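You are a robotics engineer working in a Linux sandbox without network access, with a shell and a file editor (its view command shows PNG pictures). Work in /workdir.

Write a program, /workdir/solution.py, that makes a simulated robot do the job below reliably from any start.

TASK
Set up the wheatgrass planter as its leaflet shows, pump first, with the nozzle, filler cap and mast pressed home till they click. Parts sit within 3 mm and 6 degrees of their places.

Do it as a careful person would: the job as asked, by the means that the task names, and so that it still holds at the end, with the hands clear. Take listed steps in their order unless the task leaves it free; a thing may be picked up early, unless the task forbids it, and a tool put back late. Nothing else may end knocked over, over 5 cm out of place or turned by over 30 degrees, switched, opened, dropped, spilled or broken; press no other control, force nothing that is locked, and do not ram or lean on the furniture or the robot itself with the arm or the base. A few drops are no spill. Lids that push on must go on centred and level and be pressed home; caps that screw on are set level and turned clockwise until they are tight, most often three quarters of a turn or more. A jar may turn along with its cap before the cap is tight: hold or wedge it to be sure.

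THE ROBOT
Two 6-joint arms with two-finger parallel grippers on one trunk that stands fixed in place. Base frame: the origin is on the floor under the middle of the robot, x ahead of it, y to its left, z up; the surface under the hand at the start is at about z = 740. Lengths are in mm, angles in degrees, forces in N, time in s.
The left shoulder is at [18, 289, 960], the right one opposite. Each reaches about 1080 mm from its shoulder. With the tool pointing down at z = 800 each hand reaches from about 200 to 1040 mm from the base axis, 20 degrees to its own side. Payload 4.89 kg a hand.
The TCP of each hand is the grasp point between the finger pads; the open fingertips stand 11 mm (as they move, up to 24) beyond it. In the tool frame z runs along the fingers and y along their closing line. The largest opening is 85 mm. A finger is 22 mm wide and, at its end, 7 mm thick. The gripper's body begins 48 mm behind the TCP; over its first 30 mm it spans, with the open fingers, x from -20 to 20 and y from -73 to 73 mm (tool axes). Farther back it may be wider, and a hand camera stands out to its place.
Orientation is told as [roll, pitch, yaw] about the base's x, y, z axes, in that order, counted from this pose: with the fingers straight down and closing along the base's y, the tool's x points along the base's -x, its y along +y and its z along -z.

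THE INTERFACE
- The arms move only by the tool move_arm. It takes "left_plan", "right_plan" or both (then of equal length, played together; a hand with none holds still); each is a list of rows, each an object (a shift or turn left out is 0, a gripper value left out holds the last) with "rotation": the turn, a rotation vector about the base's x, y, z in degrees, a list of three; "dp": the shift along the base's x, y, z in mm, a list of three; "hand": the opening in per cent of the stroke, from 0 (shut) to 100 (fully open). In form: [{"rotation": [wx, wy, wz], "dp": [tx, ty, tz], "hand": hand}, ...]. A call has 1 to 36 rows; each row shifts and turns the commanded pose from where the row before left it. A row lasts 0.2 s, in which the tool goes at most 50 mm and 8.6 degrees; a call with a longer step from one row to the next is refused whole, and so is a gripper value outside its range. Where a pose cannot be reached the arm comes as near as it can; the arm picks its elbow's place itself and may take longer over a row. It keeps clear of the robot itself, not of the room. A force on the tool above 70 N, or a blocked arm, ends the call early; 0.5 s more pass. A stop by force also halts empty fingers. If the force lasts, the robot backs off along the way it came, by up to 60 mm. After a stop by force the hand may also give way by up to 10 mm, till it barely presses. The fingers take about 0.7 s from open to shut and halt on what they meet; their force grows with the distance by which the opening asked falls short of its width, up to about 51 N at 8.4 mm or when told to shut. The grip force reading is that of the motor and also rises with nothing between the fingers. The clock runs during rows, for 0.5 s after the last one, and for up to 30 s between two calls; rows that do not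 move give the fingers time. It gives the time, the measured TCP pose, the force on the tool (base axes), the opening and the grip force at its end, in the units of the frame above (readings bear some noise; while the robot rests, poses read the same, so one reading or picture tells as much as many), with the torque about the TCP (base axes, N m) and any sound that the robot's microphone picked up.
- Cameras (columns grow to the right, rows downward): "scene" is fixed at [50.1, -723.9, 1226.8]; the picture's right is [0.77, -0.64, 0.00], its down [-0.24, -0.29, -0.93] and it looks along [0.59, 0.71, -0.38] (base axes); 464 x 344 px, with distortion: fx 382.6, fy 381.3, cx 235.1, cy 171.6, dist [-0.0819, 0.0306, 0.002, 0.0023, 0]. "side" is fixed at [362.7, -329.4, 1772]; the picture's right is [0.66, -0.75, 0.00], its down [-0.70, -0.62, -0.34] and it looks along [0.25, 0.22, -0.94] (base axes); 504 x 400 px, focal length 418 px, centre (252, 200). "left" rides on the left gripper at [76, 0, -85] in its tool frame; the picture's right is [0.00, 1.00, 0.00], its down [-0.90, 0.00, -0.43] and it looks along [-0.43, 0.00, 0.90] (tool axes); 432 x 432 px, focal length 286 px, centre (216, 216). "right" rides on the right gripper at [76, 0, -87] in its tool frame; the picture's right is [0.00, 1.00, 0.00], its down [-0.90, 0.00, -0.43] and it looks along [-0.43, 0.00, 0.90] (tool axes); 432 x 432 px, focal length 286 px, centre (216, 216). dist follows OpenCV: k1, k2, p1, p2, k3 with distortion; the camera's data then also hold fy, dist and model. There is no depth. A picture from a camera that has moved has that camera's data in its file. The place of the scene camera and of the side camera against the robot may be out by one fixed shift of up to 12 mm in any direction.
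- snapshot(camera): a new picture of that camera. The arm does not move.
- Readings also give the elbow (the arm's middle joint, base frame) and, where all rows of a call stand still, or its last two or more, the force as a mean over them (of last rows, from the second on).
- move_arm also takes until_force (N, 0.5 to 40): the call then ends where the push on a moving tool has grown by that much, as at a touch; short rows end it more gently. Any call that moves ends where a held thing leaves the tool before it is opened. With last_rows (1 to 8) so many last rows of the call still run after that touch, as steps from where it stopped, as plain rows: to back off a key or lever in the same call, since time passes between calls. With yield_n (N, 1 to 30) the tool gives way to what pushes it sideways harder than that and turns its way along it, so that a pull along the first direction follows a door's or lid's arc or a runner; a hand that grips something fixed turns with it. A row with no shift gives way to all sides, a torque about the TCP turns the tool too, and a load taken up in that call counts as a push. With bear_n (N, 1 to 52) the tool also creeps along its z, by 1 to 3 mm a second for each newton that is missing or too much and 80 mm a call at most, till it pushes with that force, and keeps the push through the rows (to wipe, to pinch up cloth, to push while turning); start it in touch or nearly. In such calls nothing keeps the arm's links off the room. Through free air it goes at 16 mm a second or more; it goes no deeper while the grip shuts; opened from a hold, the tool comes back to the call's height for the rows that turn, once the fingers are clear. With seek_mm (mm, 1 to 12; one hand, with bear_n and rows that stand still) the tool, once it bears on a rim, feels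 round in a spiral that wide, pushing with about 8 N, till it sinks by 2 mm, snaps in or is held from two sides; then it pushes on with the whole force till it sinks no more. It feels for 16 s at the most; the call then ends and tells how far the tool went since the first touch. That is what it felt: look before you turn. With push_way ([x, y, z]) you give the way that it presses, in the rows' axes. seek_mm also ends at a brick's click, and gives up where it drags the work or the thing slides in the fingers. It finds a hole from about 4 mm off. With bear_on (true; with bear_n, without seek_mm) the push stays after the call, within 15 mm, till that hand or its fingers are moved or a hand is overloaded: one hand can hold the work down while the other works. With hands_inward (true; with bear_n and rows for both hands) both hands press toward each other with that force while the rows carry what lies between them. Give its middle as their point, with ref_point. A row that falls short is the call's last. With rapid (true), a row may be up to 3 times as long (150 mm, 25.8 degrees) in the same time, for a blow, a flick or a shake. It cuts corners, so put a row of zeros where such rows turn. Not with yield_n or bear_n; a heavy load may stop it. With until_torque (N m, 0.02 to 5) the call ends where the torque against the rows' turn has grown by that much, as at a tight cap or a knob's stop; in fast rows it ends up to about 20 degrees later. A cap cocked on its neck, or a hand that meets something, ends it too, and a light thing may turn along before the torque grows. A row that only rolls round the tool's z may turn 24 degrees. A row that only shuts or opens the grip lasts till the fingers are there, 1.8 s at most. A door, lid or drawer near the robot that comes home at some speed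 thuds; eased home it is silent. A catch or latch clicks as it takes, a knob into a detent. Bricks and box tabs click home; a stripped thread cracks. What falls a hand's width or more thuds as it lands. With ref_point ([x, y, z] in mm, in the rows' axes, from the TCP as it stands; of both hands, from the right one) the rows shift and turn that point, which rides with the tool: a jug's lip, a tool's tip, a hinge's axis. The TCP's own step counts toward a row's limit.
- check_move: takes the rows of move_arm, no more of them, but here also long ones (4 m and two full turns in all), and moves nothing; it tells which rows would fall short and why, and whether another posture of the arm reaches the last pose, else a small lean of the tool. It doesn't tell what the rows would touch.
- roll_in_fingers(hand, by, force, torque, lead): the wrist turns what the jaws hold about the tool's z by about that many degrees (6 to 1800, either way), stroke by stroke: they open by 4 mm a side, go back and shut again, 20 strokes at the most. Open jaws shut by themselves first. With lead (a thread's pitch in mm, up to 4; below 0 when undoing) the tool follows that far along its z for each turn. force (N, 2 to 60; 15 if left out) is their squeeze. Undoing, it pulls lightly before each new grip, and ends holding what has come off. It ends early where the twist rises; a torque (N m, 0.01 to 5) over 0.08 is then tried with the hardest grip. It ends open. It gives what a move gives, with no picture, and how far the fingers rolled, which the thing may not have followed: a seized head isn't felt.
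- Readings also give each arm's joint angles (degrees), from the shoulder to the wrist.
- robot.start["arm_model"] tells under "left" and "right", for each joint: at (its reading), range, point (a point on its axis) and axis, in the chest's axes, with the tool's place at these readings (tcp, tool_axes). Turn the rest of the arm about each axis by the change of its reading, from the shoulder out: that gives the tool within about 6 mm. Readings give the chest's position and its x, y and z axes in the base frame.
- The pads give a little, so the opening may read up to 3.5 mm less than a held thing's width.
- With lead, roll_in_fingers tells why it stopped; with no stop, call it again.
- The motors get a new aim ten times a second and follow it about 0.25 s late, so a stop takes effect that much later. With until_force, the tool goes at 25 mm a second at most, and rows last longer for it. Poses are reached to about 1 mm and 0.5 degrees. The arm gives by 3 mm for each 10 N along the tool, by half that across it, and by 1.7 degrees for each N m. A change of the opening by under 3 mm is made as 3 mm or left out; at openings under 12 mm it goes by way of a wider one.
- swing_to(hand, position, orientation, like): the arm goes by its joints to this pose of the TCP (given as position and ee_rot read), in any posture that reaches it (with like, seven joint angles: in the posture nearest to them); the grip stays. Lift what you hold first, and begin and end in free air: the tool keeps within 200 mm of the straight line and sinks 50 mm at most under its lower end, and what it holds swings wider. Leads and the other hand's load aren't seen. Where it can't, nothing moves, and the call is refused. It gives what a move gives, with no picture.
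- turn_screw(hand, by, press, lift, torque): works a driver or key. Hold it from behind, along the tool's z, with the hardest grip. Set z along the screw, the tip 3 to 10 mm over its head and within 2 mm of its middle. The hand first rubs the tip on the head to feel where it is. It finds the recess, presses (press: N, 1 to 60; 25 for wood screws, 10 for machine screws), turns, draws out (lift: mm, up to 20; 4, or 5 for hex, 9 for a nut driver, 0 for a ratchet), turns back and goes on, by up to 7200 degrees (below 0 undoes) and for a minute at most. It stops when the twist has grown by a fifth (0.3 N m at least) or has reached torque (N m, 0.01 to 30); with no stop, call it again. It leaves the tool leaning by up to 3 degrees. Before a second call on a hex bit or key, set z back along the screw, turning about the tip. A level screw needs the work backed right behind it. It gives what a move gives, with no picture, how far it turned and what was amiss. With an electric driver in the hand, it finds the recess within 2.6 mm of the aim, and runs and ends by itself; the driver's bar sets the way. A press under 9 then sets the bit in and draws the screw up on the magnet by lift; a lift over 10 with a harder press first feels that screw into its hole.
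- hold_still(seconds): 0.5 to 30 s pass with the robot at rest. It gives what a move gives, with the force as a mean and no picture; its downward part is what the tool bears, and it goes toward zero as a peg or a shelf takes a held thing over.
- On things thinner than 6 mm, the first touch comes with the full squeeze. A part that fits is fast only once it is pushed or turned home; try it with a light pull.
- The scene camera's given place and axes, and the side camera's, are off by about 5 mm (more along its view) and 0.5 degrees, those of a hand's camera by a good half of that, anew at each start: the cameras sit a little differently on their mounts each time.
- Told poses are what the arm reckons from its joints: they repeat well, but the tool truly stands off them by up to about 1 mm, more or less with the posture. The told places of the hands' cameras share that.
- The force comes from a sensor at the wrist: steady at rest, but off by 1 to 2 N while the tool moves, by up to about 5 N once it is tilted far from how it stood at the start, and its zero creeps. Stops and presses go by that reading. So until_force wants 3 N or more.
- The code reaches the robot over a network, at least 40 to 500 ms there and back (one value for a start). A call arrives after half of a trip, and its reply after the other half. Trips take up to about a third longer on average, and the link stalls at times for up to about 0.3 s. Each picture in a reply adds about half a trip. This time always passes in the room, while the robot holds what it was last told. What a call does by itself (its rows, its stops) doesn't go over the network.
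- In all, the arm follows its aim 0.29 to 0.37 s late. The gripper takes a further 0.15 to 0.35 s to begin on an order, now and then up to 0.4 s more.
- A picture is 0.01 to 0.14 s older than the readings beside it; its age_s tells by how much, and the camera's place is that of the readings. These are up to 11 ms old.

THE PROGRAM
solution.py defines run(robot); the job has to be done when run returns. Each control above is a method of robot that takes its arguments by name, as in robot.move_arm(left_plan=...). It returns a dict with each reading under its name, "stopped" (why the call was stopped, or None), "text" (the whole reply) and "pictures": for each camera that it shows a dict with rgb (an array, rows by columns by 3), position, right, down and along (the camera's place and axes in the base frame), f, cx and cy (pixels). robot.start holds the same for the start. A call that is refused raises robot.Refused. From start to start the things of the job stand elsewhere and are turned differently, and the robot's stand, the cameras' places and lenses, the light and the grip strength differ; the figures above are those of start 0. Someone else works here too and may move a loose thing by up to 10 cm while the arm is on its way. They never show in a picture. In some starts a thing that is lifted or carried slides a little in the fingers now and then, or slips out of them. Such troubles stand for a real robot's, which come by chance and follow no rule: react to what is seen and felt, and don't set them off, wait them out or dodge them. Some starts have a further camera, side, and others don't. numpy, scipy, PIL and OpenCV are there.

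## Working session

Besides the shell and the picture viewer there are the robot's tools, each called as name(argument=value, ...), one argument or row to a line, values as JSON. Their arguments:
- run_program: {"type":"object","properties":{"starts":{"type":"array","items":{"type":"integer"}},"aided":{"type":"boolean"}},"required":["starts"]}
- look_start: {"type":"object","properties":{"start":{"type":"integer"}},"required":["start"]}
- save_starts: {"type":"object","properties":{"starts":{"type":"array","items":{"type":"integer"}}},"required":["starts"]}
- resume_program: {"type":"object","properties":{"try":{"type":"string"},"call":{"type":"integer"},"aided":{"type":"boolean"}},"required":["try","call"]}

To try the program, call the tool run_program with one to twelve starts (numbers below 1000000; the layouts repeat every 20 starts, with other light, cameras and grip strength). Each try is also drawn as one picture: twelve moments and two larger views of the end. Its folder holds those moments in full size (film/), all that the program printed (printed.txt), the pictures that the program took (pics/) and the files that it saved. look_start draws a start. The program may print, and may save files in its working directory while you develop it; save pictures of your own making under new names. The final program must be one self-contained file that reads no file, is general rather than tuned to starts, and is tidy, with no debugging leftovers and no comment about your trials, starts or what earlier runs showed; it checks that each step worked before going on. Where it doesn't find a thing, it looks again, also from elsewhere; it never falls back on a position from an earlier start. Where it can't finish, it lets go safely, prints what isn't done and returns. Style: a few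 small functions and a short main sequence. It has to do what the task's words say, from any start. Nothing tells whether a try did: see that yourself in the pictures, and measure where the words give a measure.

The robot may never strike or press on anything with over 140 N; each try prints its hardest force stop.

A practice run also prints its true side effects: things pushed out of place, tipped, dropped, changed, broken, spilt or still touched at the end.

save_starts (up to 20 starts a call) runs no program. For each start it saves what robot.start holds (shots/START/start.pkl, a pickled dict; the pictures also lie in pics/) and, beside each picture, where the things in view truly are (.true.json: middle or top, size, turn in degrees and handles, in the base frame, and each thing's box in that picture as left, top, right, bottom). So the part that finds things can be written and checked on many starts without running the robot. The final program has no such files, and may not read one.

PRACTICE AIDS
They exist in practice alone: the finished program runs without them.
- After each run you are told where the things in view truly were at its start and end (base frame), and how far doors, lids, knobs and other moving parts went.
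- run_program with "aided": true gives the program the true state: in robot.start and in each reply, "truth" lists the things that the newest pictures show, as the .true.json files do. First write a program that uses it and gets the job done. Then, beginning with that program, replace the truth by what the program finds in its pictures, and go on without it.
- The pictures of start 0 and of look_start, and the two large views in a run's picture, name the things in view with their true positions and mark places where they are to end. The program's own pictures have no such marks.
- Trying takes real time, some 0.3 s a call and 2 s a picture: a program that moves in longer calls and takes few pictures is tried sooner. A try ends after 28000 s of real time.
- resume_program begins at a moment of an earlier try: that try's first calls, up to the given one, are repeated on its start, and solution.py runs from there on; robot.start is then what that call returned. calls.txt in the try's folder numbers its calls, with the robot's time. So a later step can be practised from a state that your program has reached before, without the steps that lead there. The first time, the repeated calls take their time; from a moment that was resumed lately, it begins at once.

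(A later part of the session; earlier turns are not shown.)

```bash
cd /workdir && cat src/a_shapes.py
```

```text
"""Sets up the wheatgrass planter as its leaflet shows.

The hand cameras are calibrated on the deck. Every part is then found by its outline, taken,
checked in the fingers, set in its place by touch and checked once more. Lengths are in mm,
angles in degrees; poses are 4 x 4 matrices in the base frame.
"""
from contextlib import suppress
from copy import copy
from dataclasses import dataclass, field

import cv2
import numpy as np
from scipy.optimize import least_squares
from scipy.spatial.transform import Rotation

UP = np.array([0., 0., 1.])


class Trouble(Exception):
    """A step did not work."""


# ---------------------------------------------------------------- poses

def pose(position=(0, 0, 0), yaw=0., turn=(0, 0, 0)):
    """The pose at a position, turned by yaw and then by a rotation vector."""
    matrix = np.eye(4)
    rotation = Rotation.from_rotvec(turn, degrees=True) * Rotation.from_euler('z', yaw, degrees=True)
    matrix[:3, :3], matrix[:3, 3] = rotation.as_matrix(), position
    return matrix


def moved(at, shift=(0, 0, 0), turn=(0, 0, 0)):
    """A pose shifted and turned about its own origin, along the base's axes."""
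    matrix = pose(turn=turn) @ at
    matrix[:3, 3] = at[:3, 3] + shift
    return matrix


def apply(at, points):
    return np.asarray(points) @ at[:3, :3].T + at[:3, 3]


def yaw_of(at):
    return np.degrees(np.arctan2(at[1, 0] - at[0, 1], at[0, 0] + at[1, 1]))


def tilt_of(at):
    return np.degrees(np.arccos(np.clip(at[2, 2], -1, 1)))


def angle_between(a, b):
    return np.degrees(np.arccos(np.clip(((a[:3, :3] * b[:3, :3]).sum() - 1) / 2, -1, 1)))


def wrap(angle, period=360):
    return (angle + period / 2) % period - period / 2


def apart(a, b):
    """The level distance between two poses."""
    return np.linalg.norm(a[:2, 3] - b[:2, 3])


def close_to(a, b, distance, angle):
    return np.linalg.norm(a[:3, 3] - b[:3, 3]) < distance and angle_between(a, b) < angle


def unit(vectors):
    return vectors / np.maximum(np.linalg.norm(vectors, axis=-1, keepdims=True), 1e-9)


# ---------------------------------------------------------------- shapes
# A shape is a table of points on a thing's edges. Each row holds a point, the normals of the two
# faces that meet there and the thing's tone. A point lies on the outline seen by a camera if just
# one of its two faces looks at that camera.

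# Colours are logarithms: brightness, red against green and yellow against blue. For each tone:
# the mix of these that falls at its outline, a clear fall, its usual hue, the spread of the hue,
# its range of brightness, and whether a gleam may turn the fall into a rise.
TONES = {
    'black': (-1, 0, 0, .25, 0, 0, .08, -9, -.1, 0),
    'glossy': (-1, 0, 0, .25, 0, 0, .08, -9, .1, 1),
    'metal': (-1, 0, 0, .25, 0, 0, .15, -9, 9, 1),
    'white': (1, 0, 0, .18, 0, 0, .18, -.25, 9, 0),
    'clear': (.12, -1, -1, .06, -.06, -.045, .05, -.7, 9, 0),
    'milky': (1, .67, .33, .22, -.15, -.09, .1, -.7, 9, 0),
    'brown': (-.2, 1, 1, .2, .17, .21, .06, -9, .3, 0),
    'red': (0, 1, .5, .4, .95, .58, .12, -9, 9, 0),
    'yellow': (.1, 0, 1, .25, .14, 1.05, .12, -9, 9, 0),
    'blue': (0, -.5, -1, .3, -.42, -.74, .1, -9, 9, 0),
    'teal': (0, -1, -.5, .3, -.77, -.4, .12, -9, 9, 0),
}
TONE_TABLE = np.array(list(TONES.values()), np.float32)


def edge_rows(points, first, second, tone):
    points, first, second = np.broadcast_arrays(points, first, second)
    index = np.full((len(points), 1), list(TONES).index(tone))
    return np.hstack([points, unit(first), unit(second), index])


def lathe(profile, tone, walls=(), at=(0, 0), hole=False, count=28):
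    """A convex round body (or a round hole) from (radius, height) pairs listed from below.

    walls numbers the stretches of the profile that are true surfaces.
    """
    def ring(radius, height, shift=0.):
        angle = (np.arange(count) + shift) * 2 * np.pi / count
        return np.stack([radius * np.cos(angle), radius * np.sin(angle), np.full(count, height)], 1)

    steps = np.diff(np.array(profile, float), axis=0)
    faces = [(0, -1)] + [(-dz if hole else dz, -dr) for dr, dz in steps] + [(0, 1)]
    rows = [edge_rows(ring(*corner), ring(*faces[i]), ring(*faces[i + 1]), tone)
            for i, corner in enumerate(profile)]
    for i in walls:
        count_along = max(1, int(steps[i, 1] / 6))
        for share in (np.arange(count_along) + .5) / count_along:
            rows.append(edge_rows(ring(*(profile[i] + share * steps[i])), ring(*faces[i + 1], -.5),
                                  ring(*faces[i + 1], .5), tone))
    rows = np.vstack(rows)
    rows[:, :2] += at
    return rows


def block(size, heights, tone, at=(0, 0), flat=False, corner=2.):
    """A box between two heights; a flat one is just its top face, seen against anything."""
    half = np.array([size[0], size[1], heights[1] - heights[0]]) / 2
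    middle, axes, rows = np.array([*at, np.mean(heights)]), np.eye(3), []
    for along, a, b in ((0, 1, 2), (1, 0, 2), (2, 0, 1))[:2 if flat else 3]:
        reach = max(half[along] - corner, 0)
        offsets = np.linspace(-reach, reach, int(np.clip(reach / 2, 1, 20)) + 1)[:, None] * axes[along]
        for first in (axes[a], -axes[a]):
            for second in (axes[b], -axes[b])[:1 if flat else 2]:
                normals = (UP + first / 5, first / 5 - UP) if flat else (first, second)
                rows.append(edge_rows(middle + (first + second) * half + offsets, *normals, tone))
    return np.vstack(rows)


def placed(shape, at):
    turn = at[:3, :3].T
    return np.hstack([apply(at, shape[:, :3]), shape[:, 3:6] @ turn, shape[:, 6:9] @ turn, shape[:, 9:]])


# ---------------------------------------------------------------- the kit
# The planter's frame: x to its back, y to its left, z up from the table under the tank's middle.
# A part's frame is parallel to that, with the origin under the part.

POT_HOLES = [(14, -96), (14, -32), (14, 32), (14, 96)]
CAP_HOLE, FLOAT_HOLE, CRADLE, SOCKET, HANDLE = (-32, 64), (-32, -64), (-24, 0), (69, 0), (-32, 0)

BOSS = block((26, 36), (0, 70), 'white', SOCKET, flat=True)
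RIM = np.vstack([block((112, 280), (0, 70), 'white', flat=True, corner=4), BOSS[BOSS[:, 0] > 60],
                 block((15, 25.4), (0, 67.7), 'black', SOCKET, flat=True)])
HOLES = {at: lathe([(radius, 0), (radius, 8)], 'teal', at=at, hole=True)
         for at, radius in {CAP_HOLE: 10.5, FLOAT_HOLE: 8.6, **dict.fromkeys(POT_HOLES, 17.5)}.items()}
DECK, DECK_TOP = (np.vstack([block((102, 270), (0, 8), 'teal', flat=flat, corner=4), *HOLES.values()])
                  for flat in (False, True))
LEAFLET = placed(block((297, 421), (-1, 0), 'white', (148.5, 0), flat=True), pose(turn=(0, -60, 0)))
SLEEVE, SLEEVE_TOP = (block((20.5, 28.7), (0, 21.5), 'white', flat=flat) for flat in (False, True))
HOOD_HOLE = block((10.3, 18.4), (0, 21.4), 'black', flat=True)
HOOD = np.vstack([block((43.6, 219.2), (1, 16), 'white', (-55.2, 0), corner=9), SLEEVE[SLEEVE[:, 0] > -8], HOOD_HOLE])
PUMP = block((25.1, 35.7), (0, 25.8), 'glossy')
NOZZLE = lathe([(9, 0), (10.75, 13), (10.75, 18.5), (8.6, 21.5)], 'blue', walls=[1])
POT = lathe([(13.1, 0), (22.8, 30), (22.8, 33.3), (17, 43.2)], 'black')
POD = lathe([(9.4, 0), (12.6, 47.8)], 'brown', walls=[0])
DOME_PROFILE = [(20.4, 0), (21, 24.2), (15.2, 31), (8, 34)]
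DOME = lathe(DOME_PROFILE, 'clear', walls=[0, 1])
FLOAT_HEAD = lathe([(11.15, 38.7), (11.15, 52.6)], 'red', walls=[0])
CAP_HEAD = lathe([(13.8, 7.9), (13.8, 21.3)], 'yellow', walls=[0])
TENON = block((10, 18), (142.4, 162.2), 'black')
HOLDER = block((48, 48), (0, 6), 'black', corner=6)


def between_heights(shape, low, high):
    return shape[(shape[:, 2] >= low) & (shape[:, 2] <= high)]


@dataclass
class Kind:
    """How a part looks and how it is handled."""
    shape: np.ndarray
    spots: list             # points in it, each with the tone there
    height: float
    width: float = 0        # between the fingers
    grip: tuple = (0, 0, 0)  # where the fingertips go
    squeeze: float = 3      # by how much the opening asked falls short of the width
    entry: float = 0        # how far over its seat it first can touch
    clicks: bool = False
    period: int = 0         # it looks the same after this turn; 0 if it is round
    step: float = 4         # the grid on which it is searched for
    sway: int = 180         # how far it may stand turned


KINDS = {
    'deck': Kind(DECK, [((*HANDLE, 30), 'teal'), ((0, 125, 8), 'teal'), ((0, -125, 8), 'teal')],
                 30, 44, (*HANDLE, 12), 10, 8, period=360, step=8),
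    'tank': Kind(RIM, [((*SOCKET, 68), 'black')], 70, period=360, step=7, sway=25),
    'leaflet': Kind(LEAFLET, [((2, -200, 3), 'white'), ((2, 200, 3), 'white')], 0, period=360, step=8, sway=15),
    'mast': Kind(np.vstack([TENON, HOLDER]), [((0, 0, 157), 'black')],
                 162, 24, (0, 0, 105), 9, 44, clicks=True, period=180),
    'hood': Kind(HOOD, [((0, 0, 19), 'black'), ((-55, 60, 16), 'white'), ((-55, -60, 16), 'white')],
                 21, 29, (0, 0, 3), 9, 20, period=360, step=6),
    'pot': Kind(POT, [((0, 0, 30), 'black')], 43, 34.6, (0, 0, 35), 3, 30),
    'pod': Kind(POD, [((0, 0, 24), 'brown')], 49, 25, (0, 0, 39), 2.5, 40),
    'dome': Kind(DOME, [((0, 0, 18), 'clear')], 34, 41.4, (0, 0, 10), 3, 10),
    'float': Kind(FLOAT_HEAD, [((0, 0, 46), 'red')], 54, 22.4, (0, 0, 41), 6, 38),
    'cap': Kind(CAP_HEAD, [((0, 0, 15), 'yellow')], 23, 28.5, (0, 0, 11), 9, 8, clicks=True),
    'nozzle': Kind(NOZZLE, [((0, 0, 14), 'blue')], 22, 21.4, (0, 0, 7), 9, 10, clicks=True),
    'pump': Kind(PUMP, [((0, 0, 13), 'black')], 38, 36, (0, 0, 12), 6, 6, period=180),
}

# Holds across a part, with their widths, by which it can be brought to a handier place.
CROSSWISE = {'pump': [((0, 0, 12), 26)], 'hood': [((-55, -40, 3), 44), ((-55, 40, 3), 44)]}

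# What shows of a part in its seat, where that is not its whole shape.
SEATED = {
    'pump': block((25.1, 35.7), (0, 25.8), 'glossy', flat=True),
    'deck': DECK_TOP,
    'pot': lathe([(22.8, 30), (22.8, 33.3), (17, 43.2)], 'black'),
    'dome': lathe(DOME_PROFILE, 'milky', walls=[0, 1]),
    'mast': TENON,
    'hood': np.vstack([SLEEVE_TOP[SLEEVE_TOP[:, 0] > -8], HOOD_HOLE]),
}
SEEDS = np.array([(x, y, 48) for x in range(-9, 10) for y in range(-9, 10)])

# The edges of the narrow seats, in the planter's frame.
NARROW = {
    'float': placed(HOLES[FLOAT_HOLE], pose(UP * 62)),
    'cap': placed(HOLES[CAP_HOLE], pose(UP * 62)),
    'hood': placed(block((10, 18), (0, 162.2), 'black', flat=True), pose((*SOCKET, 27.5))),
}

# For a part that has fallen over: the tilts at which it rests, the height at which it is taken
# and its shape as seen from the side.
FALLEN = {
    'pump': ((90,), 13, np.vstack([PUMP, between_heights(lathe([(4, 25), (4, 38)], 'glossy', [0]), 26, 38)])),
    'nozzle': ((84, 180), 14, np.vstack([NOZZLE, between_heights(lathe([(9, 0), (9, 12)], 'blue', [0]), 1, 11)])),
    'pot': ((72, 180), 31, np.vstack([POT, between_heights(lathe([(13.1, 0), (16.5, 30)], 'black', [0]), 1, 29),
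                                      between_heights(lathe([(17.2, 34), (17.2, 43)], 'black', [0]), 35, 42)])),
    'pod': ((86, 180), 30, POD),
    'dome': ((90, 180), 16, DOME),
    'float': ((85, 180), 43, np.vstack([FLOAT_HEAD, between_heights(lathe([(8, 0), (8, 38)], 'white', [0]), 0, 37)])),
    'cap': ((64, 90, 180), 14, np.vstack([CAP_HEAD, between_heights(lathe([(10, 0), (10, 8)], 'yellow', [0]), 0, 7)])),
    'mast': ((90,), 105, np.vstack([between_heights(TENON, 143, 163), block((14, 24), (0, 142.4), 'metal')])),
}

# The leaflet's steps: each part and its seat in the planter's frame.
STEPS = [('pump', (*CRADLE, 5)), ('nozzle', (*CRADLE, 33)), ('deck', (0, 0, 62)),
         *[(name, (*hole, height)) for name, height in (('pot', 40), ('pod', 43), ('dome', 73)) for hole in POT_HOLES],
         ('float', (*FLOAT_HOLE, 32)), ('cap', (*CAP_HOLE, 62)), ('mast', (*SOCKET, 27.5)), ('hood', (*SOCKET, 170))]


@dataclass(eq=False)
class Part:
    name: str
    at: np.ndarray
    views: list = field(default_factory=list)   # the pictures in which it was found again

    @property
    def kind(self):
        return KINDS[self.name]

    @property
    def upright(self):
        return tilt_of(self.at) < 30

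    @property
    def shape(self):
        return FALLEN[self.name][2] if 30 < tilt_of(self.at) < 150 and self.name in FALLEN else self.kind.shape

    def under(self, frame):
        """The part, with its pose taken as one within a frame."""
        return Part(self.name, frame @ self.at)

    def points(self):
        x, y, _ = self.kind.grip
        return apply(self.at, np.vstack([self.shape[:, :3], (x, y, 0), (x, y, self.kind.height)]))


def resting(name, turn):
    """The pose of a part that is turned by a rotation vector and rests on the plane z = 0."""
    part = Part(name, pose(turn=turn))
    return moved(part.at, -apply(part.at, part.kind.spots[0][0]) * (1, 1, 0) - UP * part.points()[:, 2].min()
                 if not part.upright else (0, 0, 0))


def fingertip(opening):
    """How far the fingertips stand beyond the TCP."""
    return np.sqrt(57 ** 2 - (opening / 2 - 6) ** 2) - 32.8


def hand_boxes(opening):
    """The hand as boxes (least and greatest x, y, z) in the frame of its pose, z pointing up."""
    gap, tip = opening / 2, -fingertip(opening)
    sides = [(-11, 11, gap, gap + 14, tip, tip + 50), (-19, 19, gap + 2, gap + 24, tip + 40, 50),
             (-19, 19, gap + 2, min(gap + 44, 75), tip + 48, 60)]
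    mirrored = [(x0, x1, -y1, -y0, z0, z1) for x0, x1, y0, y1, z0, z1 in sides]
    return np.array(sides + mirrored + [(-20, 20, -73, 73, 48, 80), (-100, 0, -25, 25, 68, 120),
                                        (-45, 45, -45, 45, 78, 250)])


def corners(box):
    return np.array([(x, y, z) for x in box[:2] for y in box[2:4] for z in box[4:]])
```

```bash
cd /workdir && cat src/b_vision.py src/c_arm.py
```

```text
# ---------------------------------------------------------------- seeing

def balanced(rgb):
    """A picture's colours, in which the grey of the table is about zero."""
    image = cv2.GaussianBlur(rgb.astype(np.float32) + 1, (0, 0), .6)
    pixels = cv2.blur(image, (5, 5))[::4, ::4].reshape(-1, 3)
    pixels = pixels[(pixels.min(1) > 45) & (pixels.max(1) < 245)]
    casts, cast = np.log(pixels / pixels[:, 1:2]), np.zeros(3)
    for width in (.3, .15, .08, .05):
        distance = np.abs(casts - cast).max(1)
        grey = distance <= max(width, np.percentile(distance, 5))
        cast = np.median(casts[grey], 0)
    channels = np.log(.1 + .9 * image / np.exp(cast) / np.median(pixels[grey, 1]))
    return (channels @ np.array([(1 / 3, 1, .5), (1 / 3, -1, .5), (1 / 3, 0, -1)])).astype(np.float32)


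class View:
    """A picture of a hand's camera, with the pose of the hand at that time."""

    def __init__(self, picture, hand, opening, mount):
        self.hand, self.opening = hand, opening
        self.focal, self.centre = picture['f'], np.array([picture['cx'], picture['cy']])
        self.told = pose(picture['position'])
        axes = np.stack([picture[axis] for axis in ('right', 'down', 'along')], 1)
        self.told[:3, :3] = Rotation.from_matrix(axes).as_matrix()
        self.image = balanced(picture['rgb'])
        self.detail = self.image - cv2.GaussianBlur(self.image, (0, 0), 4)     # without soft shadows
        self.glare = (cv2.blur(picture['rgb'], (2, 2)).min(2) > 245).astype(np.uint8)
        self.remount(mount)

    def mounted(self, mount):
        return self.told @ pose(mount[:3], turn=mount[3:])

    def remount(self, mount):
        """Corrects the camera's pose by the error of its mount and masks the fingers."""
        self.camera = self.mounted(mount)
        self.free = np.zeros(self.image.shape[:2], np.uint8)
        self.free[2:-2, 2:-2] = 1
        for box in hand_boxes(self.opening)[:7]:
            self.hide(apply(self.hand, corners(box)))

    def hide(self, points):
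        hull = cv2.convexHull(self.project(points).round().astype(np.int32))
        cv2.fillConvexPoly(self.free, hull, 0)
        cv2.polylines(self.free, [hull], True, 0, 5)

    def without(self, parts):
        view = copy(self)
        view.free = self.free.copy()
        for part in parts:
            view.hide(part.points())
        return view

    def project(self, points, camera=None):
        camera = self.camera if camera is None else camera
        local = (points - camera[:3, 3]) @ camera[:3, :3]
        return self.centre + self.focal * local[..., :2] / np.maximum(local[..., 2:], 15)

    def sees(self, pixels):
        return sample(self.free, pixels) > 0


def sample(image, pixels):
    """An image's values at pixels; zero outside it."""
    count = pixels[..., 0].size
    grid = np.zeros((count // 500 + 1, 500, 2), np.float32)
    grid.reshape(-1, 2)[:count] = pixels.reshape(-1, 2) - .5
    values = cv2.remap(image, grid, None, cv2.INTER_LINEAR)
    return values.reshape(-1, *image.shape[2:])[:count].reshape(pixels.shape[:-1] + image.shape[2:])


def likeness(colours, tones):
    """How well colours match tones (rows of TONE_TABLE), from 0 to 1. Glare may make a hue pale."""
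    hue, usual = colours[..., 1:], tones[..., 4:6]
    depth = np.clip((hue * usual).sum(-1) / ((usual ** 2).sum(-1) + 1e-9), .3, 1.5)
    distance = np.linalg.norm(hue - depth[..., None] * usual, axis=-1) / tones[..., 6]
    return np.clip(3 - 2 * distance, 0, 1) * (colours[..., 0] >= tones[..., 7]) * (colours[..., 0] <= tones[..., 8])


def outline(shape, shifts, view):
    """For a shape at many shifts: which shift, point, outward normal and tone of outline points."""
    rays = shifts - view.camera[:3, 3]
    first, second = ((shape[:, :3] * normal).sum(1) + rays @ normal.T
                     for normal in (shape[:, 3:6], shape[:, 6:9]))
    which, row = np.nonzero(first * second < 0)
    normals = unit(np.abs(second[which, row, None]) * shape[row, 3:6]
                   + np.abs(first[which, row, None]) * shape[row, 6:9])
    return which, shape[row, :3] + shifts[which], normals, TONE_TABLE[shape[row, 9].astype(int)]


def falls(image, inner, outer, tones):
    """The fall of each tone between two pixels, as a share of a clear one."""
    fall = ((sample(image, inner) - sample(image, outer)) * tones[..., :3]).sum(-1) / tones[..., 3]
    return np.where(tones[..., 9] > 0, np.abs(fall), fall)


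def scores(shape, shifts, views, margin, strict=False):
    """The share of a shape's outline that the views show, for each shift.

    A strict score counts only edges that are sharp and run along the outline.
    """
    shown, seen = np.zeros((2, len(shifts)))
    for view in views:
        which, points, normals, tones = outline(shape, shifts, view)
        inner, outer = view.project(points - margin * normals), view.project(points + margin * normals)
        if strict:
            middle, along = (inner + outer) / 2, (outer - inner)[:, ::-1] * (.5, -.5)
            fall = 5 * falls(view.detail, inner, outer, tones)
            fall -= 7 * np.abs(falls(view.detail, middle + along, middle - along, tones))
        else:
            fall = falls(view.image, inner, outer, tones)
        fits = likeness(sample(view.image, view.project(points - 2.5 * normals) if strict else inner), tones)
        weight = (view.sees(inner) & view.sees(outer)) * unit(view.camera[:3, 3] - points)[:, 2] ** 3
        weight *= 1 - sample(view.glare, inner) * sample(view.glare, outer)
        weight /= np.bincount(which)[which]
        shown += np.bincount(which, weight * fits * np.clip(fall, 0, 1), len(shifts))
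        seen += np.bincount(which, weight, len(shifts))
    return shown / np.maximum(seen, min(.15 * len(views), .6))


def score(shape, at, views):
    return scores(placed(shape, at), np.zeros((1, 3)), views, 1.3, strict=True)[0]


def edges(shape, view, reach):
    """Outline points with the pixels of the edges found near them, and their normals in the picture."""
    _, points, normals, tones = outline(shape, np.zeros((1, 3)), view)
    pixels, normals = view.project(points), unit(normals @ view.camera[:3, :2])
    widths = np.maximum(reach * view.focal / np.linalg.norm(points - view.camera[:3, 3], axis=1), 2)
    keep = view.sees(pixels + normals * widths[:, None]) & view.sees(pixels - normals * widths[:, None])
    points, pixels, normals, tones, widths = (a[keep] for a in (points, pixels, normals, tones, widths))
    if not len(points):
        return points, pixels, normals
    steps = np.arange(-widths.max() - .25, widths.max() + .5, .25)
    inner, outer = (pixels[:, None] + (steps[:, None] + shift) * normals[:, None] for shift in (-.75, .75))
    fall = falls(view.detail, inner, outer, tones[:, None])
    peaks = (fall >= np.roll(fall, 1, 1)) & (fall >= np.roll(fall, -1, 1)) & (np.abs(steps) < widths[:, None])
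    merit = fall * peaks * (1 - .5 * (steps / widths[:, None]) ** 2)
    found = merit.max(1) > .15
    return points[found], (pixels + steps[merit.argmax(1), None] * normals)[found], normals[found]


def robust(misses, start):
    return least_squares(misses, start, loss='cauchy', f_scale=.6, max_nfev=25).x


LEVEL = np.eye(6)[[0, 1, 5]] * 10
LOOSE = np.eye(6) * 10


def fit(shape, at, views, freedom=LEVEL, reaches=(4, 2, 1.2)):
    """The pose at which a shape's outline lies on the pictures' edges.

    Each row of freedom is a shift and a turn of the size that the pose may be out by.
    """
    def changed(amounts):
        change = amounts @ freedom
        return moved(at, change[:3], change[3:])

    amounts = np.zeros(len(freedom))
    for reach in reaches:
        now = changed(amounts)
        found = [(view, *edges(placed(shape, now), view, reach)) for view in views]

        def misses(trial):
            change = changed(trial) @ np.linalg.inv(now)
            return np.concatenate([((view.project(apply(change, points)) - pixels) * normals).sum(1) / reach
                                   for view, points, pixels, normals in found] + [trial / 2])
        amounts = robust(misses, amounts)
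    return changed(amounts)


def shows(views, points, tone, unseen=0):
    """The share of the views in which points have a tone; unseen stands in where there is none."""
    votes, seen = 0, 0
    for view in views:
        pixels = view.project(points)
        weight = view.sees(pixels) * unit(view.camera[:3, 3] - points)[..., 2] ** 3
        votes, seen = votes + weight * likeness(sample(view.image, pixels), np.array(TONES[tone])), seen + weight
    return (votes + unseen * np.maximum(.1 - seen, 0)) / np.maximum(seen, .1)


def stances(name, height, fallen=False):
    """The ways in which a part may rest at a height, turned finely enough for a search."""
    kind = KINDS[name]
    turns = [(0, 0, 0)]
    if fallen and name in FALLEN:
        turns += [tilt * axis for tilt in FALLEN[name][0] for axis in np.eye(3)[0 if kind.period else 1:2]]
    poses = []
    for turn in turns:
        part = Part(name, moved(resting(name, turn), UP * height))
        period = kind.period if np.linalg.norm(turn) % 180 == 0 else 360
        step = min(np.degrees(1.5 * kind.step / np.abs(part.points()[:, :2]).max()), 22.5)
        poses += [pose(yaw=yaw) @ part.at for yaw in np.arange(0, max(period, 1), step) if abs(wrap(yaw)) <= kind.sway]
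    return poses


def search(name, bases, area, views, count=1, taken=lambda points: np.zeros(len(points), bool)):
    """The best scores and poses of a part: one of the base poses, shifted within an area."""
    kind = KINDS[name]
    grid = np.meshgrid(np.arange(*area[:2], kind.step), np.arange(*area[2:], kind.step), [0.])
    grid, hits, sifted = np.stack(grid, -1).reshape(-1, 3), [], {}
    grid = grid[~taken(grid)]
    for base in bases:
        shifts, key = grid, ()
        for point, tone in kind.spots:
            key += tuple(apply(base, point).round())
            if key not in sifted:
                sifted[key] = shifts[shows(views, shifts + apply(base, point), tone, len(key) > 3) > .2]
            shifts = sifted[key]
        shape = placed(Part(name, base).shape, base)
        for rows in (shape[::max(1, len(shape) // 40)], shape):
            rating = scores(rows, shifts, views, kind.step * .85)
            best = np.argsort(-rating)[:max(15, 200 * count // len(bases))]
            shifts, rating = shifts[best], rating[best]
        hits += [(value, moved(base, shift)) for value, shift in zip(rating, shifts)]
    fitted = []
    for tilt in {round(tilt_of(at)) for _, at in hits}:
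        for _, at in distinct([hit for hit in hits if round(tilt_of(hit[1])) == tilt], count + 2 + len(views), 6, 35):
            shape = Part(name, at).shape
            at = fit(shape, at, views, LEVEL[:3 if kind.period or tilt % 180 else 2], (kind.step * 1.2, 2.5, 1.5))
            if not taken(apply(at, [kind.spots[0][0]]))[0]:
                fitted.append((score(shape, at, views) - (.05 if tilt else 0), at))
    return distinct(fitted, count, 20, 360)


def distinct(hits, count, distance, angle):
    """The best scores and poses that differ from each other by a distance or an angle."""
    picked = []
    for value, at in sorted(hits, key=lambda hit: -hit[0]):
        if all(apart(at, other) > distance or angle_between(at, other) > angle for _, other in picked):
            picked.append((value, at))
        if len(picked) == count:
            break
    return picked


def around(at, reach):
    return at[0, 3] - reach, at[0, 3] + reach, at[1, 3] - reach, at[1, 3] + reach


def cluttered(views, points):
    """Which points of the table's plane no view shows as bare table."""
    bare, seen = np.zeros((2, len(points)))
    for view in views:
        shade = cv2.GaussianBlur(view.image[..., 0], (0, 0), 1)
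        sharp = np.hypot(cv2.Sobel(shade, -1, 1, 0), cv2.Sobel(shade, -1, 0, 1)) > .37
        busy = sharp & (view.free > 0)
        busy = cv2.morphologyEx(busy.astype(np.uint8), cv2.MORPH_CLOSE, np.ones((13, 13), np.uint8))
        pixels = view.project(points)
        weight = view.sees(pixels) * unit(view.camera[:3, 3] - points)[:, 2] ** 3
        bare, seen = bare + weight * (sample(busy, pixels) == 0), seen + weight
    return (seen > 0) & (bare < .25 * seen)


def calibrate(views, deck, rise):
    """The error of a camera's mount and the deck's pose that make all views of the deck agree.

    rise is how far the deck's height may be out.
    """
    def deck_at(values):
        return moved(deck, values[6:9] * (1, 1, rise / 10), (0, 0, values[9]))

    values = np.zeros(10)
    for reach in (14, 10, 7, 4, 2.5, 1.5, 1.5):
        now = deck_at(values)
        found = [(view, *edges(placed(KINDS['deck'].shape, now), view, reach)) for view in views]

        def misses(trial):
            change = deck_at(trial) @ np.linalg.inv(now)
            return np.concatenate(
                [((view.project(apply(change, points), view.mounted(trial[:6])) - pixels) * normals).sum(1) / reach
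                 for view, points, pixels, normals in found] + [trial[:3] / 20, trial[3:6] / 2, trial[8:9] / 10])
        values = robust(misses, values)
        for view in views:
            view.remount(values[:6])
    return values[:6], deck_at(values)


# ---------------------------------------------------------------- the arms

class Blocked(Trouble):
    """The hand did not get where it was sent."""


class Dropped(Trouble):
    """The part has left the fingers."""

    def __init__(self, part):
        super().__init__(f'the {part.name} slipped out of the fingers')
        self.at = part.at


def rows_along(path):
    return [{'dp': (b[:3, 3] - a[:3, 3]).tolist(),
             'rotation': Rotation.from_matrix(b[:3, :3] @ a[:3, :3].T).as_rotvec(degrees=True).tolist()}
            for a, b in zip(path, path[1:])]


class Arm:
    """One arm with its hand and camera. The hand's pose has z up and its camera towards -x."""
    STRETCH = 808

    def __init__(self, robot, side):
        self.robot, self.side = robot, side
        self.sign = 1 if side == 'left' else -1
        self.base = np.add(robot.start['chest position'], robot.start['arm_model'][side]['point'][0])
        self.mount = np.zeros(6)
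        self.load = None        # the part in the fingers, with its pose in the hand's frame
        self.clicked = False
        self.read(robot.start)
        self.aim = self.at

    def read(self, reply):
        self.at = pose(reply[self.side + '_position'])
        self.at[:3, :3] = Rotation.from_euler('xyz', reply[self.side + '_ee_rot'], degrees=True).as_matrix()
        self.opening, self.force = reply[self.side + '_grip_width'], reply[self.side + '_ft_force'][2]
        self.stopped = reply.get('stopped')
        self.gripping = reply[self.side + '_finger_force'] > 3
        self.clicked |= any(sound in str(reply.get('heard')) for sound in ('snap', 'click'))

    def look(self):
        picture = self.robot.snapshot(camera=self.side)['pictures'][self.side]
        return View(picture, self.at, self.opening, self.mount)

    def wrist(self, at):
        """The wrist's bearing from the shoulder, the arm's stretch and the wrist's height over the hand."""
        offset = at[:3, 3] + 242 * at[:3, 2] - self.base
        level = max(np.hypot(*offset[:2]), 140)
        bearing = np.arctan2(offset[1], offset[0]) + self.sign * np.arcsin(133 / level)
        lean = np.arctan2(at[0, 2] * np.cos(bearing) + at[1, 2] * np.sin(bearing), at[2, 2])
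        out, up = np.sqrt(level ** 2 - 133 ** 2) - 100 * np.cos(lean), offset[2] + 100 * np.sin(lean)
        return np.degrees(bearing), np.hypot(out, up), min(up, offset[2]) + self.base[2] - at[2, 3]

    def winding(self, at):
        """The hand's yaw as the last joint reaches it."""
        bearing = self.wrist(at)[0]
        return bearing + wrap(yaw_of(at) - bearing)

    def reaches(self, at):
        bearing, stretch, height = self.wrist(at)
        return stretch < self.STRETCH and height > 130 and abs(wrap(yaw_of(at) - bearing)) < 165

    def confirms(self, at):
        """Whether the robot, too, finds a pose with a leaning hand within reach."""
        if tilt_of(at) < 10:
            return True
        path = self.between(self.aim, self.drawn_in(moved(at, UP * 120)), np.linspace(0, 1, 8)) + [at]
        return 'every row is in reach' in self.robot.check_move(**{self.side + '_plan': rows_along(path)})['text']

    def drawn_in(self, at):
        """The pose, brought towards the shoulder as far as it is beyond reach."""
        while self.wrist(at)[1] > self.STRETCH:
            at = moved(at, unit((self.base - at[:3, 3]) * (1, 1, 0)) * 3)
        return at

    def between(self, start, goal, shares):
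        """Poses on the way from one to another, turning the way that the last joint allows."""
        ends = np.array([[*at[:3, 3], self.winding(at),
                          *Rotation.from_matrix((at @ pose(yaw=-yaw_of(at)))[:3, :3]).as_rotvec(degrees=True)]
                         for at in (start, goal)])
        return [pose(values[:3], values[3], values[4:]) for values in ends[0] + np.outer(shares, ends[1] - ends[0])]

    def rows(self, *goals):
        """Rows that lead through the goals, easing into and out of each stretch."""
        path = [self.aim]
        for goal in goals:
            start = path[-1]
            turn = abs(self.winding(goal) - self.winding(start)) + 70 * np.linalg.norm(goal[:3, 2] - start[:3, 2])
            count = int(1.5 * max(np.linalg.norm(goal[:3, 3] - start[:3, 3]) / 45, turn / 8)) + 1
            shares = np.arange(1, count + 1) / count
            path += self.between(start, goal, shares ** 2 * (3 - 2 * shares))
        return rows_along(path)

    def play(self, rows, **options):
        """Plays rows; tells whether they were cut short."""
        for first in range(0, len(rows), 36):
            reply = self.robot.move_arm(**{self.side + '_plan': rows[first:first + 36]}, **options)
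            self.read(reply)
            for row in rows[first:first + 36]:
                self.aim = moved(self.aim, row.get('dp', (0, 0, 0)), row.get('rotation', (0, 0, 0)))
            short = bool(self.stopped) or not close_to(self.aim, self.at, 4, 3)
            if short or 'bear_n' in options:
                self.aim = moved(self.at, -UP * .3 * max(self.force, 0))    # the arm gives under a load
            if self.load and ('left the tool' in str(self.stopped) or not self.gripping):
                load, self.load = self.load, None
                raise Dropped(load.under(self.at))
            if short:
                return True
        return False

    def move(self, *goals, opening=None, **options):
        rows = self.rows(*goals)
        if opening is not None:
            rows[0]['hand'] = min(opening / .85, 100)
        if self.play(rows, **options) and close_to(self.at, goals[-1], 25, 10) and 'force' not in str(self.stopped):
            self.play(self.rows(goals[-1]), until_force=8)
        if not close_to(self.at, goals[-1], 5, 4):
            raise Blocked(f'the {self.side} arm did not get where it was sent')

    def rise(self, height):
        if height > self.at[2, 3]:
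            self.move(self.drawn_in(moved(self.aim, UP * (height - self.aim[2, 3]))))

    def lower(self, depth, force=5):
        """Goes down by a depth at most, and tells whether it touched something on the way."""
        count = int(depth / 4) + 1
        return self.play([{'dp': [0, 0, -depth / count]}] * count, until_force=force)

    def press(self, force):
        self.play([{}] * 16, bear_n=force, push_way=[0, 0, -1])
        self.play(self.rows(self.at))

    def open_to(self, opening):
        self.load = None
        self.play([{'hand': min(opening / .85, 100)}])
```

```bash
cd /workdir && cat src/d_job.py | sed -n 1,330p
```

```text
# ---------------------------------------------------------------- the room

def gaps(boxes, at, points):
    """For each box of a hand that comes down from above, the distance to the nearest of some points."""
    points = points[np.linalg.norm(points[:, :2] - at[:2, 3], axis=1) < 230]
    if tilt_of(at) > 10:
        points = np.vstack([points - UP * depth for depth in (0, 20, 45, 90, 160)])
    local = (points - at[:3, 3]) @ at[:3, :3]
    beyond = np.maximum(np.maximum(boxes[:, None, ::2] - local, (local - boxes[:, None, 1::2]) * (1, 1, 0)), 0)
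    return np.linalg.norm(beyond, axis=2).min(1, initial=99)


def covered(parts, points, margin=0.):
    """Which points lie over or next to one of some parts."""
    inside = np.zeros(len(points), bool)
    for part in parts:
        frame = np.linalg.inv(pose(part.at[:3, 3], yaw_of(part.at)))
        extent, offsets = apply(frame, part.points())[:, :2], apply(frame, points)[:, :2]
        inside |= ((offsets > extent.min(0) - margin) & (offsets < extent.max(0) + margin)).all(1)
    return inside


class Room:
    """What is known of the table and the things on it."""
    AREA = (270, 1090, -480, 540)

    def __init__(self):
        self.table = 740.
        self.tank = None
        self.loose = []
        self.fitted = []        # parts with their poses in the planter's frame
        self.clutter = np.zeros((0, 3))
        self.ghosts = []        # what was taken for a part, but was not there when seen from near

    @property
    def decked(self):
        return any(part.name == 'deck' for part in self.fitted)

    def parts(self):
        planter = [] if self.tank is None else [Part('tank', self.tank)]
        return planter + [part.under(self.tank) for part in self.fitted] + self.loose

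    def obstacles(self, but=None):
        points = np.vstack([np.zeros((0, 3))] + [part.points() for part in self.parts() if part is not but])
        return np.unique((points / 2).round() * 2, axis=0)

    def risk(self, boxes, at, obstacles, wanted):
        """A cost that is 1 for a touch and falls by the factor e for each wanted gap."""
        return (np.exp(-gaps(boxes, at, obstacles) / wanted).max()
                + np.exp(-gaps(boxes, at, self.clutter) / 12).sum() / 30)

    def stock(self, views):
        """Finds the tank and the loose parts, and marks what else stands on the table."""
        for name in list(KINDS)[1:]:
            count = max(sum(name == step for step, _ in STEPS), 1)
            hits = search(name, stances(name, self.table), self.AREA, views, count,
                          lambda points: covered(self.parts(), points, 4))
            found = [Part(name, at) for value, at in hits if value > .4]
            note(name, ' '.join('%.2f' % value for value, _ in hits))
            if name != 'tank':
                self.loose += found
            elif found:
                self.tank = found[0].at
            else:
                raise Trouble('the tank is not to be seen')
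        grid = np.stack(np.meshgrid(np.arange(280, 1120, 6), np.arange(-560, 620, 6), [self.table]), -1).reshape(-1, 3)
        self.clutter = grid[cluttered(views, grid) & ~covered(self.parts(), grid, 22)]
        self.clutter[:, 2] += np.where(self.clutter[:, 0] > self.loose[0].at[0, 3] + 60, 270, 130)

    def spot(self, name, area, views):
        """A part that is not accounted for, standing or fallen, on the table or in the planter; or None."""
        known = [part for part in self.parts() if part.name == name]
        hits = search(name, stances(name, self.table, True), area, views, 1,
                      lambda points: covered(self.parts() + self.ghosts, points, -4))
        hits += search(name, stances(name, self.table + (70 if self.decked else 4), True), area, views, 1,
                       lambda points: covered(known, points) | ~covered(self.parts()[:1], points))
        note('  spot', name, [(round(value, 2), at[:3, 3].round(), round(tilt_of(at))) for value, at in hits])
        value, at = max(hits, key=lambda hit: hit[0], default=(0, None))
        return Part(name, at, views) if value > .42 else None

    def take(self, part):
        self.loose.remove(part)
        self.ghosts = []
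        if part.name == 'mast' and part.upright:
            self.clutter = np.vstack([self.clutter, apply(part.at, HOLDER[:, :3]) + UP * 32])

    def free_places(self, near):
        """A few places with much bare table around them."""
        grid = np.stack(np.meshgrid(np.arange(360, 900, 30), self.tank[1, 3] + np.arange(-360, 300, 30)), -1).reshape(-1, 2)
        things = np.vstack([self.obstacles(), self.clutter])[:, :2]
        free = np.array([np.linalg.norm(things - place, axis=1).min() for place in grid])
        merit = np.minimum(free, 130) - np.linalg.norm(grid - near[:2, 3], axis=1) / 20
        places = [(value, pose((*place, self.table))) for value, place, gap in zip(merit, grid, free) if gap > 45]
        return [at for _, at in distinct(places, 5, 80, 360)]


# ---------------------------------------------------------------- ways to hold a part

MOST_LEAN = 56


def sag(at, width, boxes=slice(None)):
    """The height of the lowest corner of the hand."""
    return min(apply(at, corners(box))[:, 2].min() for box in hand_boxes(width)[boxes])


def holds(part):
    """Frames in a part at which it can be held, with y along the closing line, each with the width there."""
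    kind = part.kind
    if part.upright:
        return ([(pose(kind.grip, yaw), kind.width) for yaw in range(0, 360, 180 if kind.period else 10)]
                + [(pose(grip, yaw), width) for grip, width in CROSSWISE.get(part.name, ()) for yaw in (90, 270)])
    height = FALLEN[part.name][1]
    points = between_heights(part.shape, height - 14, height + 14)[:, :3]
    frames = [pose(UP * height, yaw) for yaw in range(0, 360, 90 if kind.period else 10)]
    return [(frame, np.ptp(points @ frame[:3, 1])) for frame in frames if abs((part.at @ frame)[2, 1]) < .05]


def grasps(part):
    """The hand's poses that hold a part, each with the width between the fingers."""
    depth, leans = (0, range(-32, 33, 8)) if part.upright else (7, range(-180, 180, 5))
    floor = part.points()[:, 2].min() + (part.kind.grip[2] if part.upright else 1.5)
    for frame, width in holds(part):
        for lean in leans:
            at = part.at @ frame @ pose(turn=(0, lean, 0)) @ pose(UP * (fingertip(width) - depth))
            if tilt_of(at) < MOST_LEAN and sag(at, width) > floor - 10:
                yield moved(at, UP * max(floor - sag(at, width), 0)), width


def footing(load, width):
    """The most upright pose in which the hand can leave its load on the plane z = 0, or None."""
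    for tilt in (0, 90, -90, 180) if load.name in FALLEN else (0,):
        rest = resting(load.name, tilt * load.at[1, :3])
        hand = rest @ np.linalg.inv(load.at)
        if tilt_of(hand) < MOST_LEAN and sag(hand, width) > (-7 if tilt else 1):
            return moved(rest, UP * max(1 - sag(hand, width), 0))
    return None


def fit_to_place(load):
    """Whether a part can go to its seat as it is held; only the tall ones leave room for a leaning hand."""
    crosswise = load.name in CROSSWISE and abs(load.at[1, 1]) < .5
    return not crosswise and tilt_of(load.at) < (MOST_LEAN if load.name in ('deck', 'mast', 'hood') else 10)


# ---------------------------------------------------------------- the job

PROBES = [np.zeros(3)] + [apply(pose(yaw=yaw), (radius, 0, 0))
                          for radius in (1, 2) for yaw in (0, 180, 60, 240, 120, 300)]


class Job:
    def __init__(self, robot):
        self.arms = [Arm(robot, side) for side in ('left', 'right')]
        self.arm = self.arms[0]     # the one at work
        self.room = Room()

    # ------------------------------------------------------------ getting about

    def park(self, arm):
        arm.rise(self.room.table + 290 if self.room.tank is None else self.room.table + 240)
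        arm.move(pose((430, 430 * arm.sign, self.room.table + 300)))

    def use(self, arm):
        """Makes an arm the one at work, with the other one out of its way."""
        if arm is not self.arm:
            self.park(self.arm)
        self.arm = arm
        return arm

    def travel(self, goal, opening=None):
        """Goes up, across and down to a goal by a way that clears all things."""
        arm, routes = self.arm, []
        boxes, obstacles, start = hand_boxes(opening or arm.opening), self.room.obstacles(), arm.aim
        if arm.load:
            boxes = np.vstack([boxes, np.stack([arm.load.points().min(0), arm.load.points().max(0)], 1).ravel()])
        near = min(start[0, 3], goal[0, 3])
        for extra in range(0, 240, 20):
            height = max(start[2, 3], goal[2, 3]) + extra
            up, over = (arm.drawn_in(moved(at, UP * (height - at[2, 3]))) for at in (start, goal))
            for via in ([], [moved(at, (near - at[0, 3], 0, 0)) for at in (up, over) if at[0, 3] > near + 40]):
                way = [up, *via, over]
                risks = [self.room.risk(boxes, at, obstacles, 8) for a, b in zip(way, way[1:])
                         for at in arm.between(a, b, np.linspace(0, 1, 14))]
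                routes.append((max(risks) + np.mean(risks) + extra / 600 + .02 * len(via), way))
            if extra / 600 > min(cost for cost, _ in routes):
                break
        way = min(routes, key=lambda route: route[0])[1]
        if way[0][2, 3] > start[2, 3] + 70 and apart(way[0], start) > 1:
            way.insert(0, arm.drawn_in(moved(start, UP * 60)))
        last = len(way)
        if way[-1][2, 3] > goal[2, 3] + 70 and apart(way[-1], goal) > 1:
            way.append(arm.drawn_in(moved(goal, UP * 60)))
        if self.room.risk(boxes, goal, obstacles, 8) < .1:
            arm.move(*way, goal, opening=opening)
        else:
            arm.move(*way[:last], opening=opening)
            arm.move(*way[last:], goal, until_force=8)

    # ------------------------------------------------------------ finding things

    def sweep(self, arm, again):
        """Pictures of an arm's half of the table; a second sweep takes them from other places."""
        views = []
        self.use(arm).rise(self.room.table + 290)
        for x, y, pitch in ((400, 40, 0), (400, 230, 0), (600, 230, 0), (800, 230, -8), (600, 40, 0)):
            at = pose((x - 60 * again, 50 + (y + 90 * again) * arm.sign, self.room.table + 290), 0, (0, pitch, 0))
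            arm.move(arm.drawn_in(at), opening=85)
            views.append(arm.look())
        return views

    def look_at(self, point, distance, yaw=0, pitch=0):
        """A picture with a point a little above its middle."""
        at = pose(yaw=yaw, turn=(0, pitch, 0))
        offset = np.array([76, 0, -86]) + np.array([-.34, 0, .94]) * distance
        self.travel(self.arm.drawn_in(moved(at, point + apply(at, offset))))
        return self.arm.look()

    def look_around(self, near):
        """Two pictures of what lies around a place."""
        views = []
        for shift in (-60, 60):
            at = pose((near[0, 3] + 10, near[1, 3] + shift, self.room.table + 240))
            self.travel(self.arm.drawn_in(at), None if self.arm.load else 85)
            views.append(self.arm.look())
        return views

    def feel_table(self, deck):
        """Measures the table's height by a light touch on the deck's handle."""
        arm, top = self.arm, deck @ pose((*HANDLE, KINDS['deck'].height + fingertip(0)))
        arm.move(moved(top, UP * 170), moved(top, UP * 12), opening=0)
        if arm.lower(24, 4):
            self.room.table = deck[2, 3] + arm.at[2, 3] - top[2, 3]
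        arm.move(moved(top, UP * 200), opening=85)

    def survey(self, again=False):
        """Calibrates both cameras on the deck and finds all things."""
        room, views, deck = self.room, [], None
        self.park(self.arms[1])
        for arm in self.arms:
            sweep = self.sweep(arm, again)
            if deck is None:
                hits = search('deck', stances('deck', room.table), room.AREA, sweep)
                if not hits or hits[0][0] < .25:
                    raise Trouble('the deck is not to be seen')
                deck = hits[0][1]
            close = [self.look_at(deck[:3, 3], *way) for way in ((330, 0, -28), (300, 80), (300, -80), (300,))]
            if not views:
                deck = calibrate(sweep + close, deck, 10)[1]
                self.feel_table(deck)
                deck[2, 3] = room.table
            arm.mount, deck = calibrate(sweep + close, deck, 0)
            views += sweep
        room.loose = [Part('deck', deck)]
        note('table %.1f' % room.table, *[arm.mount.round(1) for arm in self.arms])
        room.stock(views)

    def lookouts(self, near):
        """Pictures to search, each set with its area: around a place, and then the whole table."""
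        if near is not None:
            yield self.look_around(near), around(near, 160)
        for again in (True, False):
            arms = sorted(self.arms, key=lambda arm: arm is not self.arm)
            yield [view for arm in arms for view in self.sweep(arm, again)], self.room.AREA

    def find(self, name, near=None):
        """Looks for a missing part, and for those near it that are no longer as they stood."""
        room = self.room
        for views, area in self.lookouts(near):
            for other in [part for part in room.loose if near is not None and apart(part.at, near) < 110]:
                if score(other.shape, other.at, views) < .3:
                    room.loose.remove(other)
                    room.loose.append(room.spot(other.name, around(other.at, 110), views) or other)
            part = room.spot(name, area, views)
            if part:
                room.loose.append(part)
                return part
            if near is not None:
                room.ghosts.append(Part(name, near))
        raise Trouble(f'the {name} is not to be seen')

    def refind(self, part, view):
        """Updates a part's pose from a close picture; tells whether it is there."""
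        bases = stances(part.name, part.points()[:, 2].min(), fallen=bool(part.views))
        centre = pose(apply(part.at, part.kind.spots[0][0])) if not part.upright else part.at
        hits = search(part.name, bases, around(centre, 14), part.views + [view])
        there = bool(hits) and hits[0][0] > .45 and score(Part(part.name, hits[0][1]).shape, hits[0][1], [view]) > .25
        note(f'  {part.name} close', [(round(v, 2), (at - part.at)[:2, 3].round(1), round(tilt_of(at))) for v, at in hits])
        if there:
            part.at = hits[0][1]
        return there

    def sight_planter(self, views, may_search=True):
        """Updates the planter's pose; if it is not where it stood, it is looked for."""
        room = self.room
        shape = np.vstack([RIM, placed(DECK_TOP, pose(UP * 62))]) if room.decked else RIM
        views = [view.without([part.under(room.tank) for part in room.fitted[3:]] + self.carried(view.hand))
                 for view in views]
        tries = [room.tank]
        if not may_search:
            shifts = np.stack(np.meshgrid(np.arange(-120, 121, 6), np.arange(-120, 121, 6), [0.]), -1).reshape(-1, 3)
            for yaw in range(-32, 33, 4):
                turned = moved(room.tank, turn=(0, 0, yaw))
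                tries.append(moved(turned, shifts[scores(placed(shape[::4], turned), shifts, views, 5).argmax()]))
        fits = [fit(shape, at, views, LEVEL, (4, 2, 1.2) if may_search else (8, 4, 2, 1.2)) for at in tries]
        value, at = max(((score(shape, at, views), at) for at in fits), key=lambda hit: hit[0])
        note(f'  planter {value:.2f}', (at - room.tank)[:2, 3].round(1), round(yaw_of(at), 1))
        if value > .35:
            room.tank = at
        elif may_search:
            self.sight_planter(self.look_around(room.tank), False)
        else:
            raise Trouble('the planter is not to be seen')

    def sight_seat(self, name, view):
        """Corrects the planter's pose by a narrow seat's own edges, since the deck and the mast have play."""
        views = [view.without(self.carried(view.hand))]
        seen = fit(NARROW[name], self.room.tank, views, LEVEL[:2], (4, 2, 1.2))
        note(f'  seat {score(NARROW[name], seen, views):.2f}', (seen - self.room.tank)[:2, 3].round(1))
        if score(NARROW[name], seen, views) > .5:
            self.room.tank = seen

    def carried(self, hand):
        return [self.arm.load.under(hand)] if self.arm.load else []

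    # ------------------------------------------------------------ picking

    def options(self, part, arm, failed=()):
```

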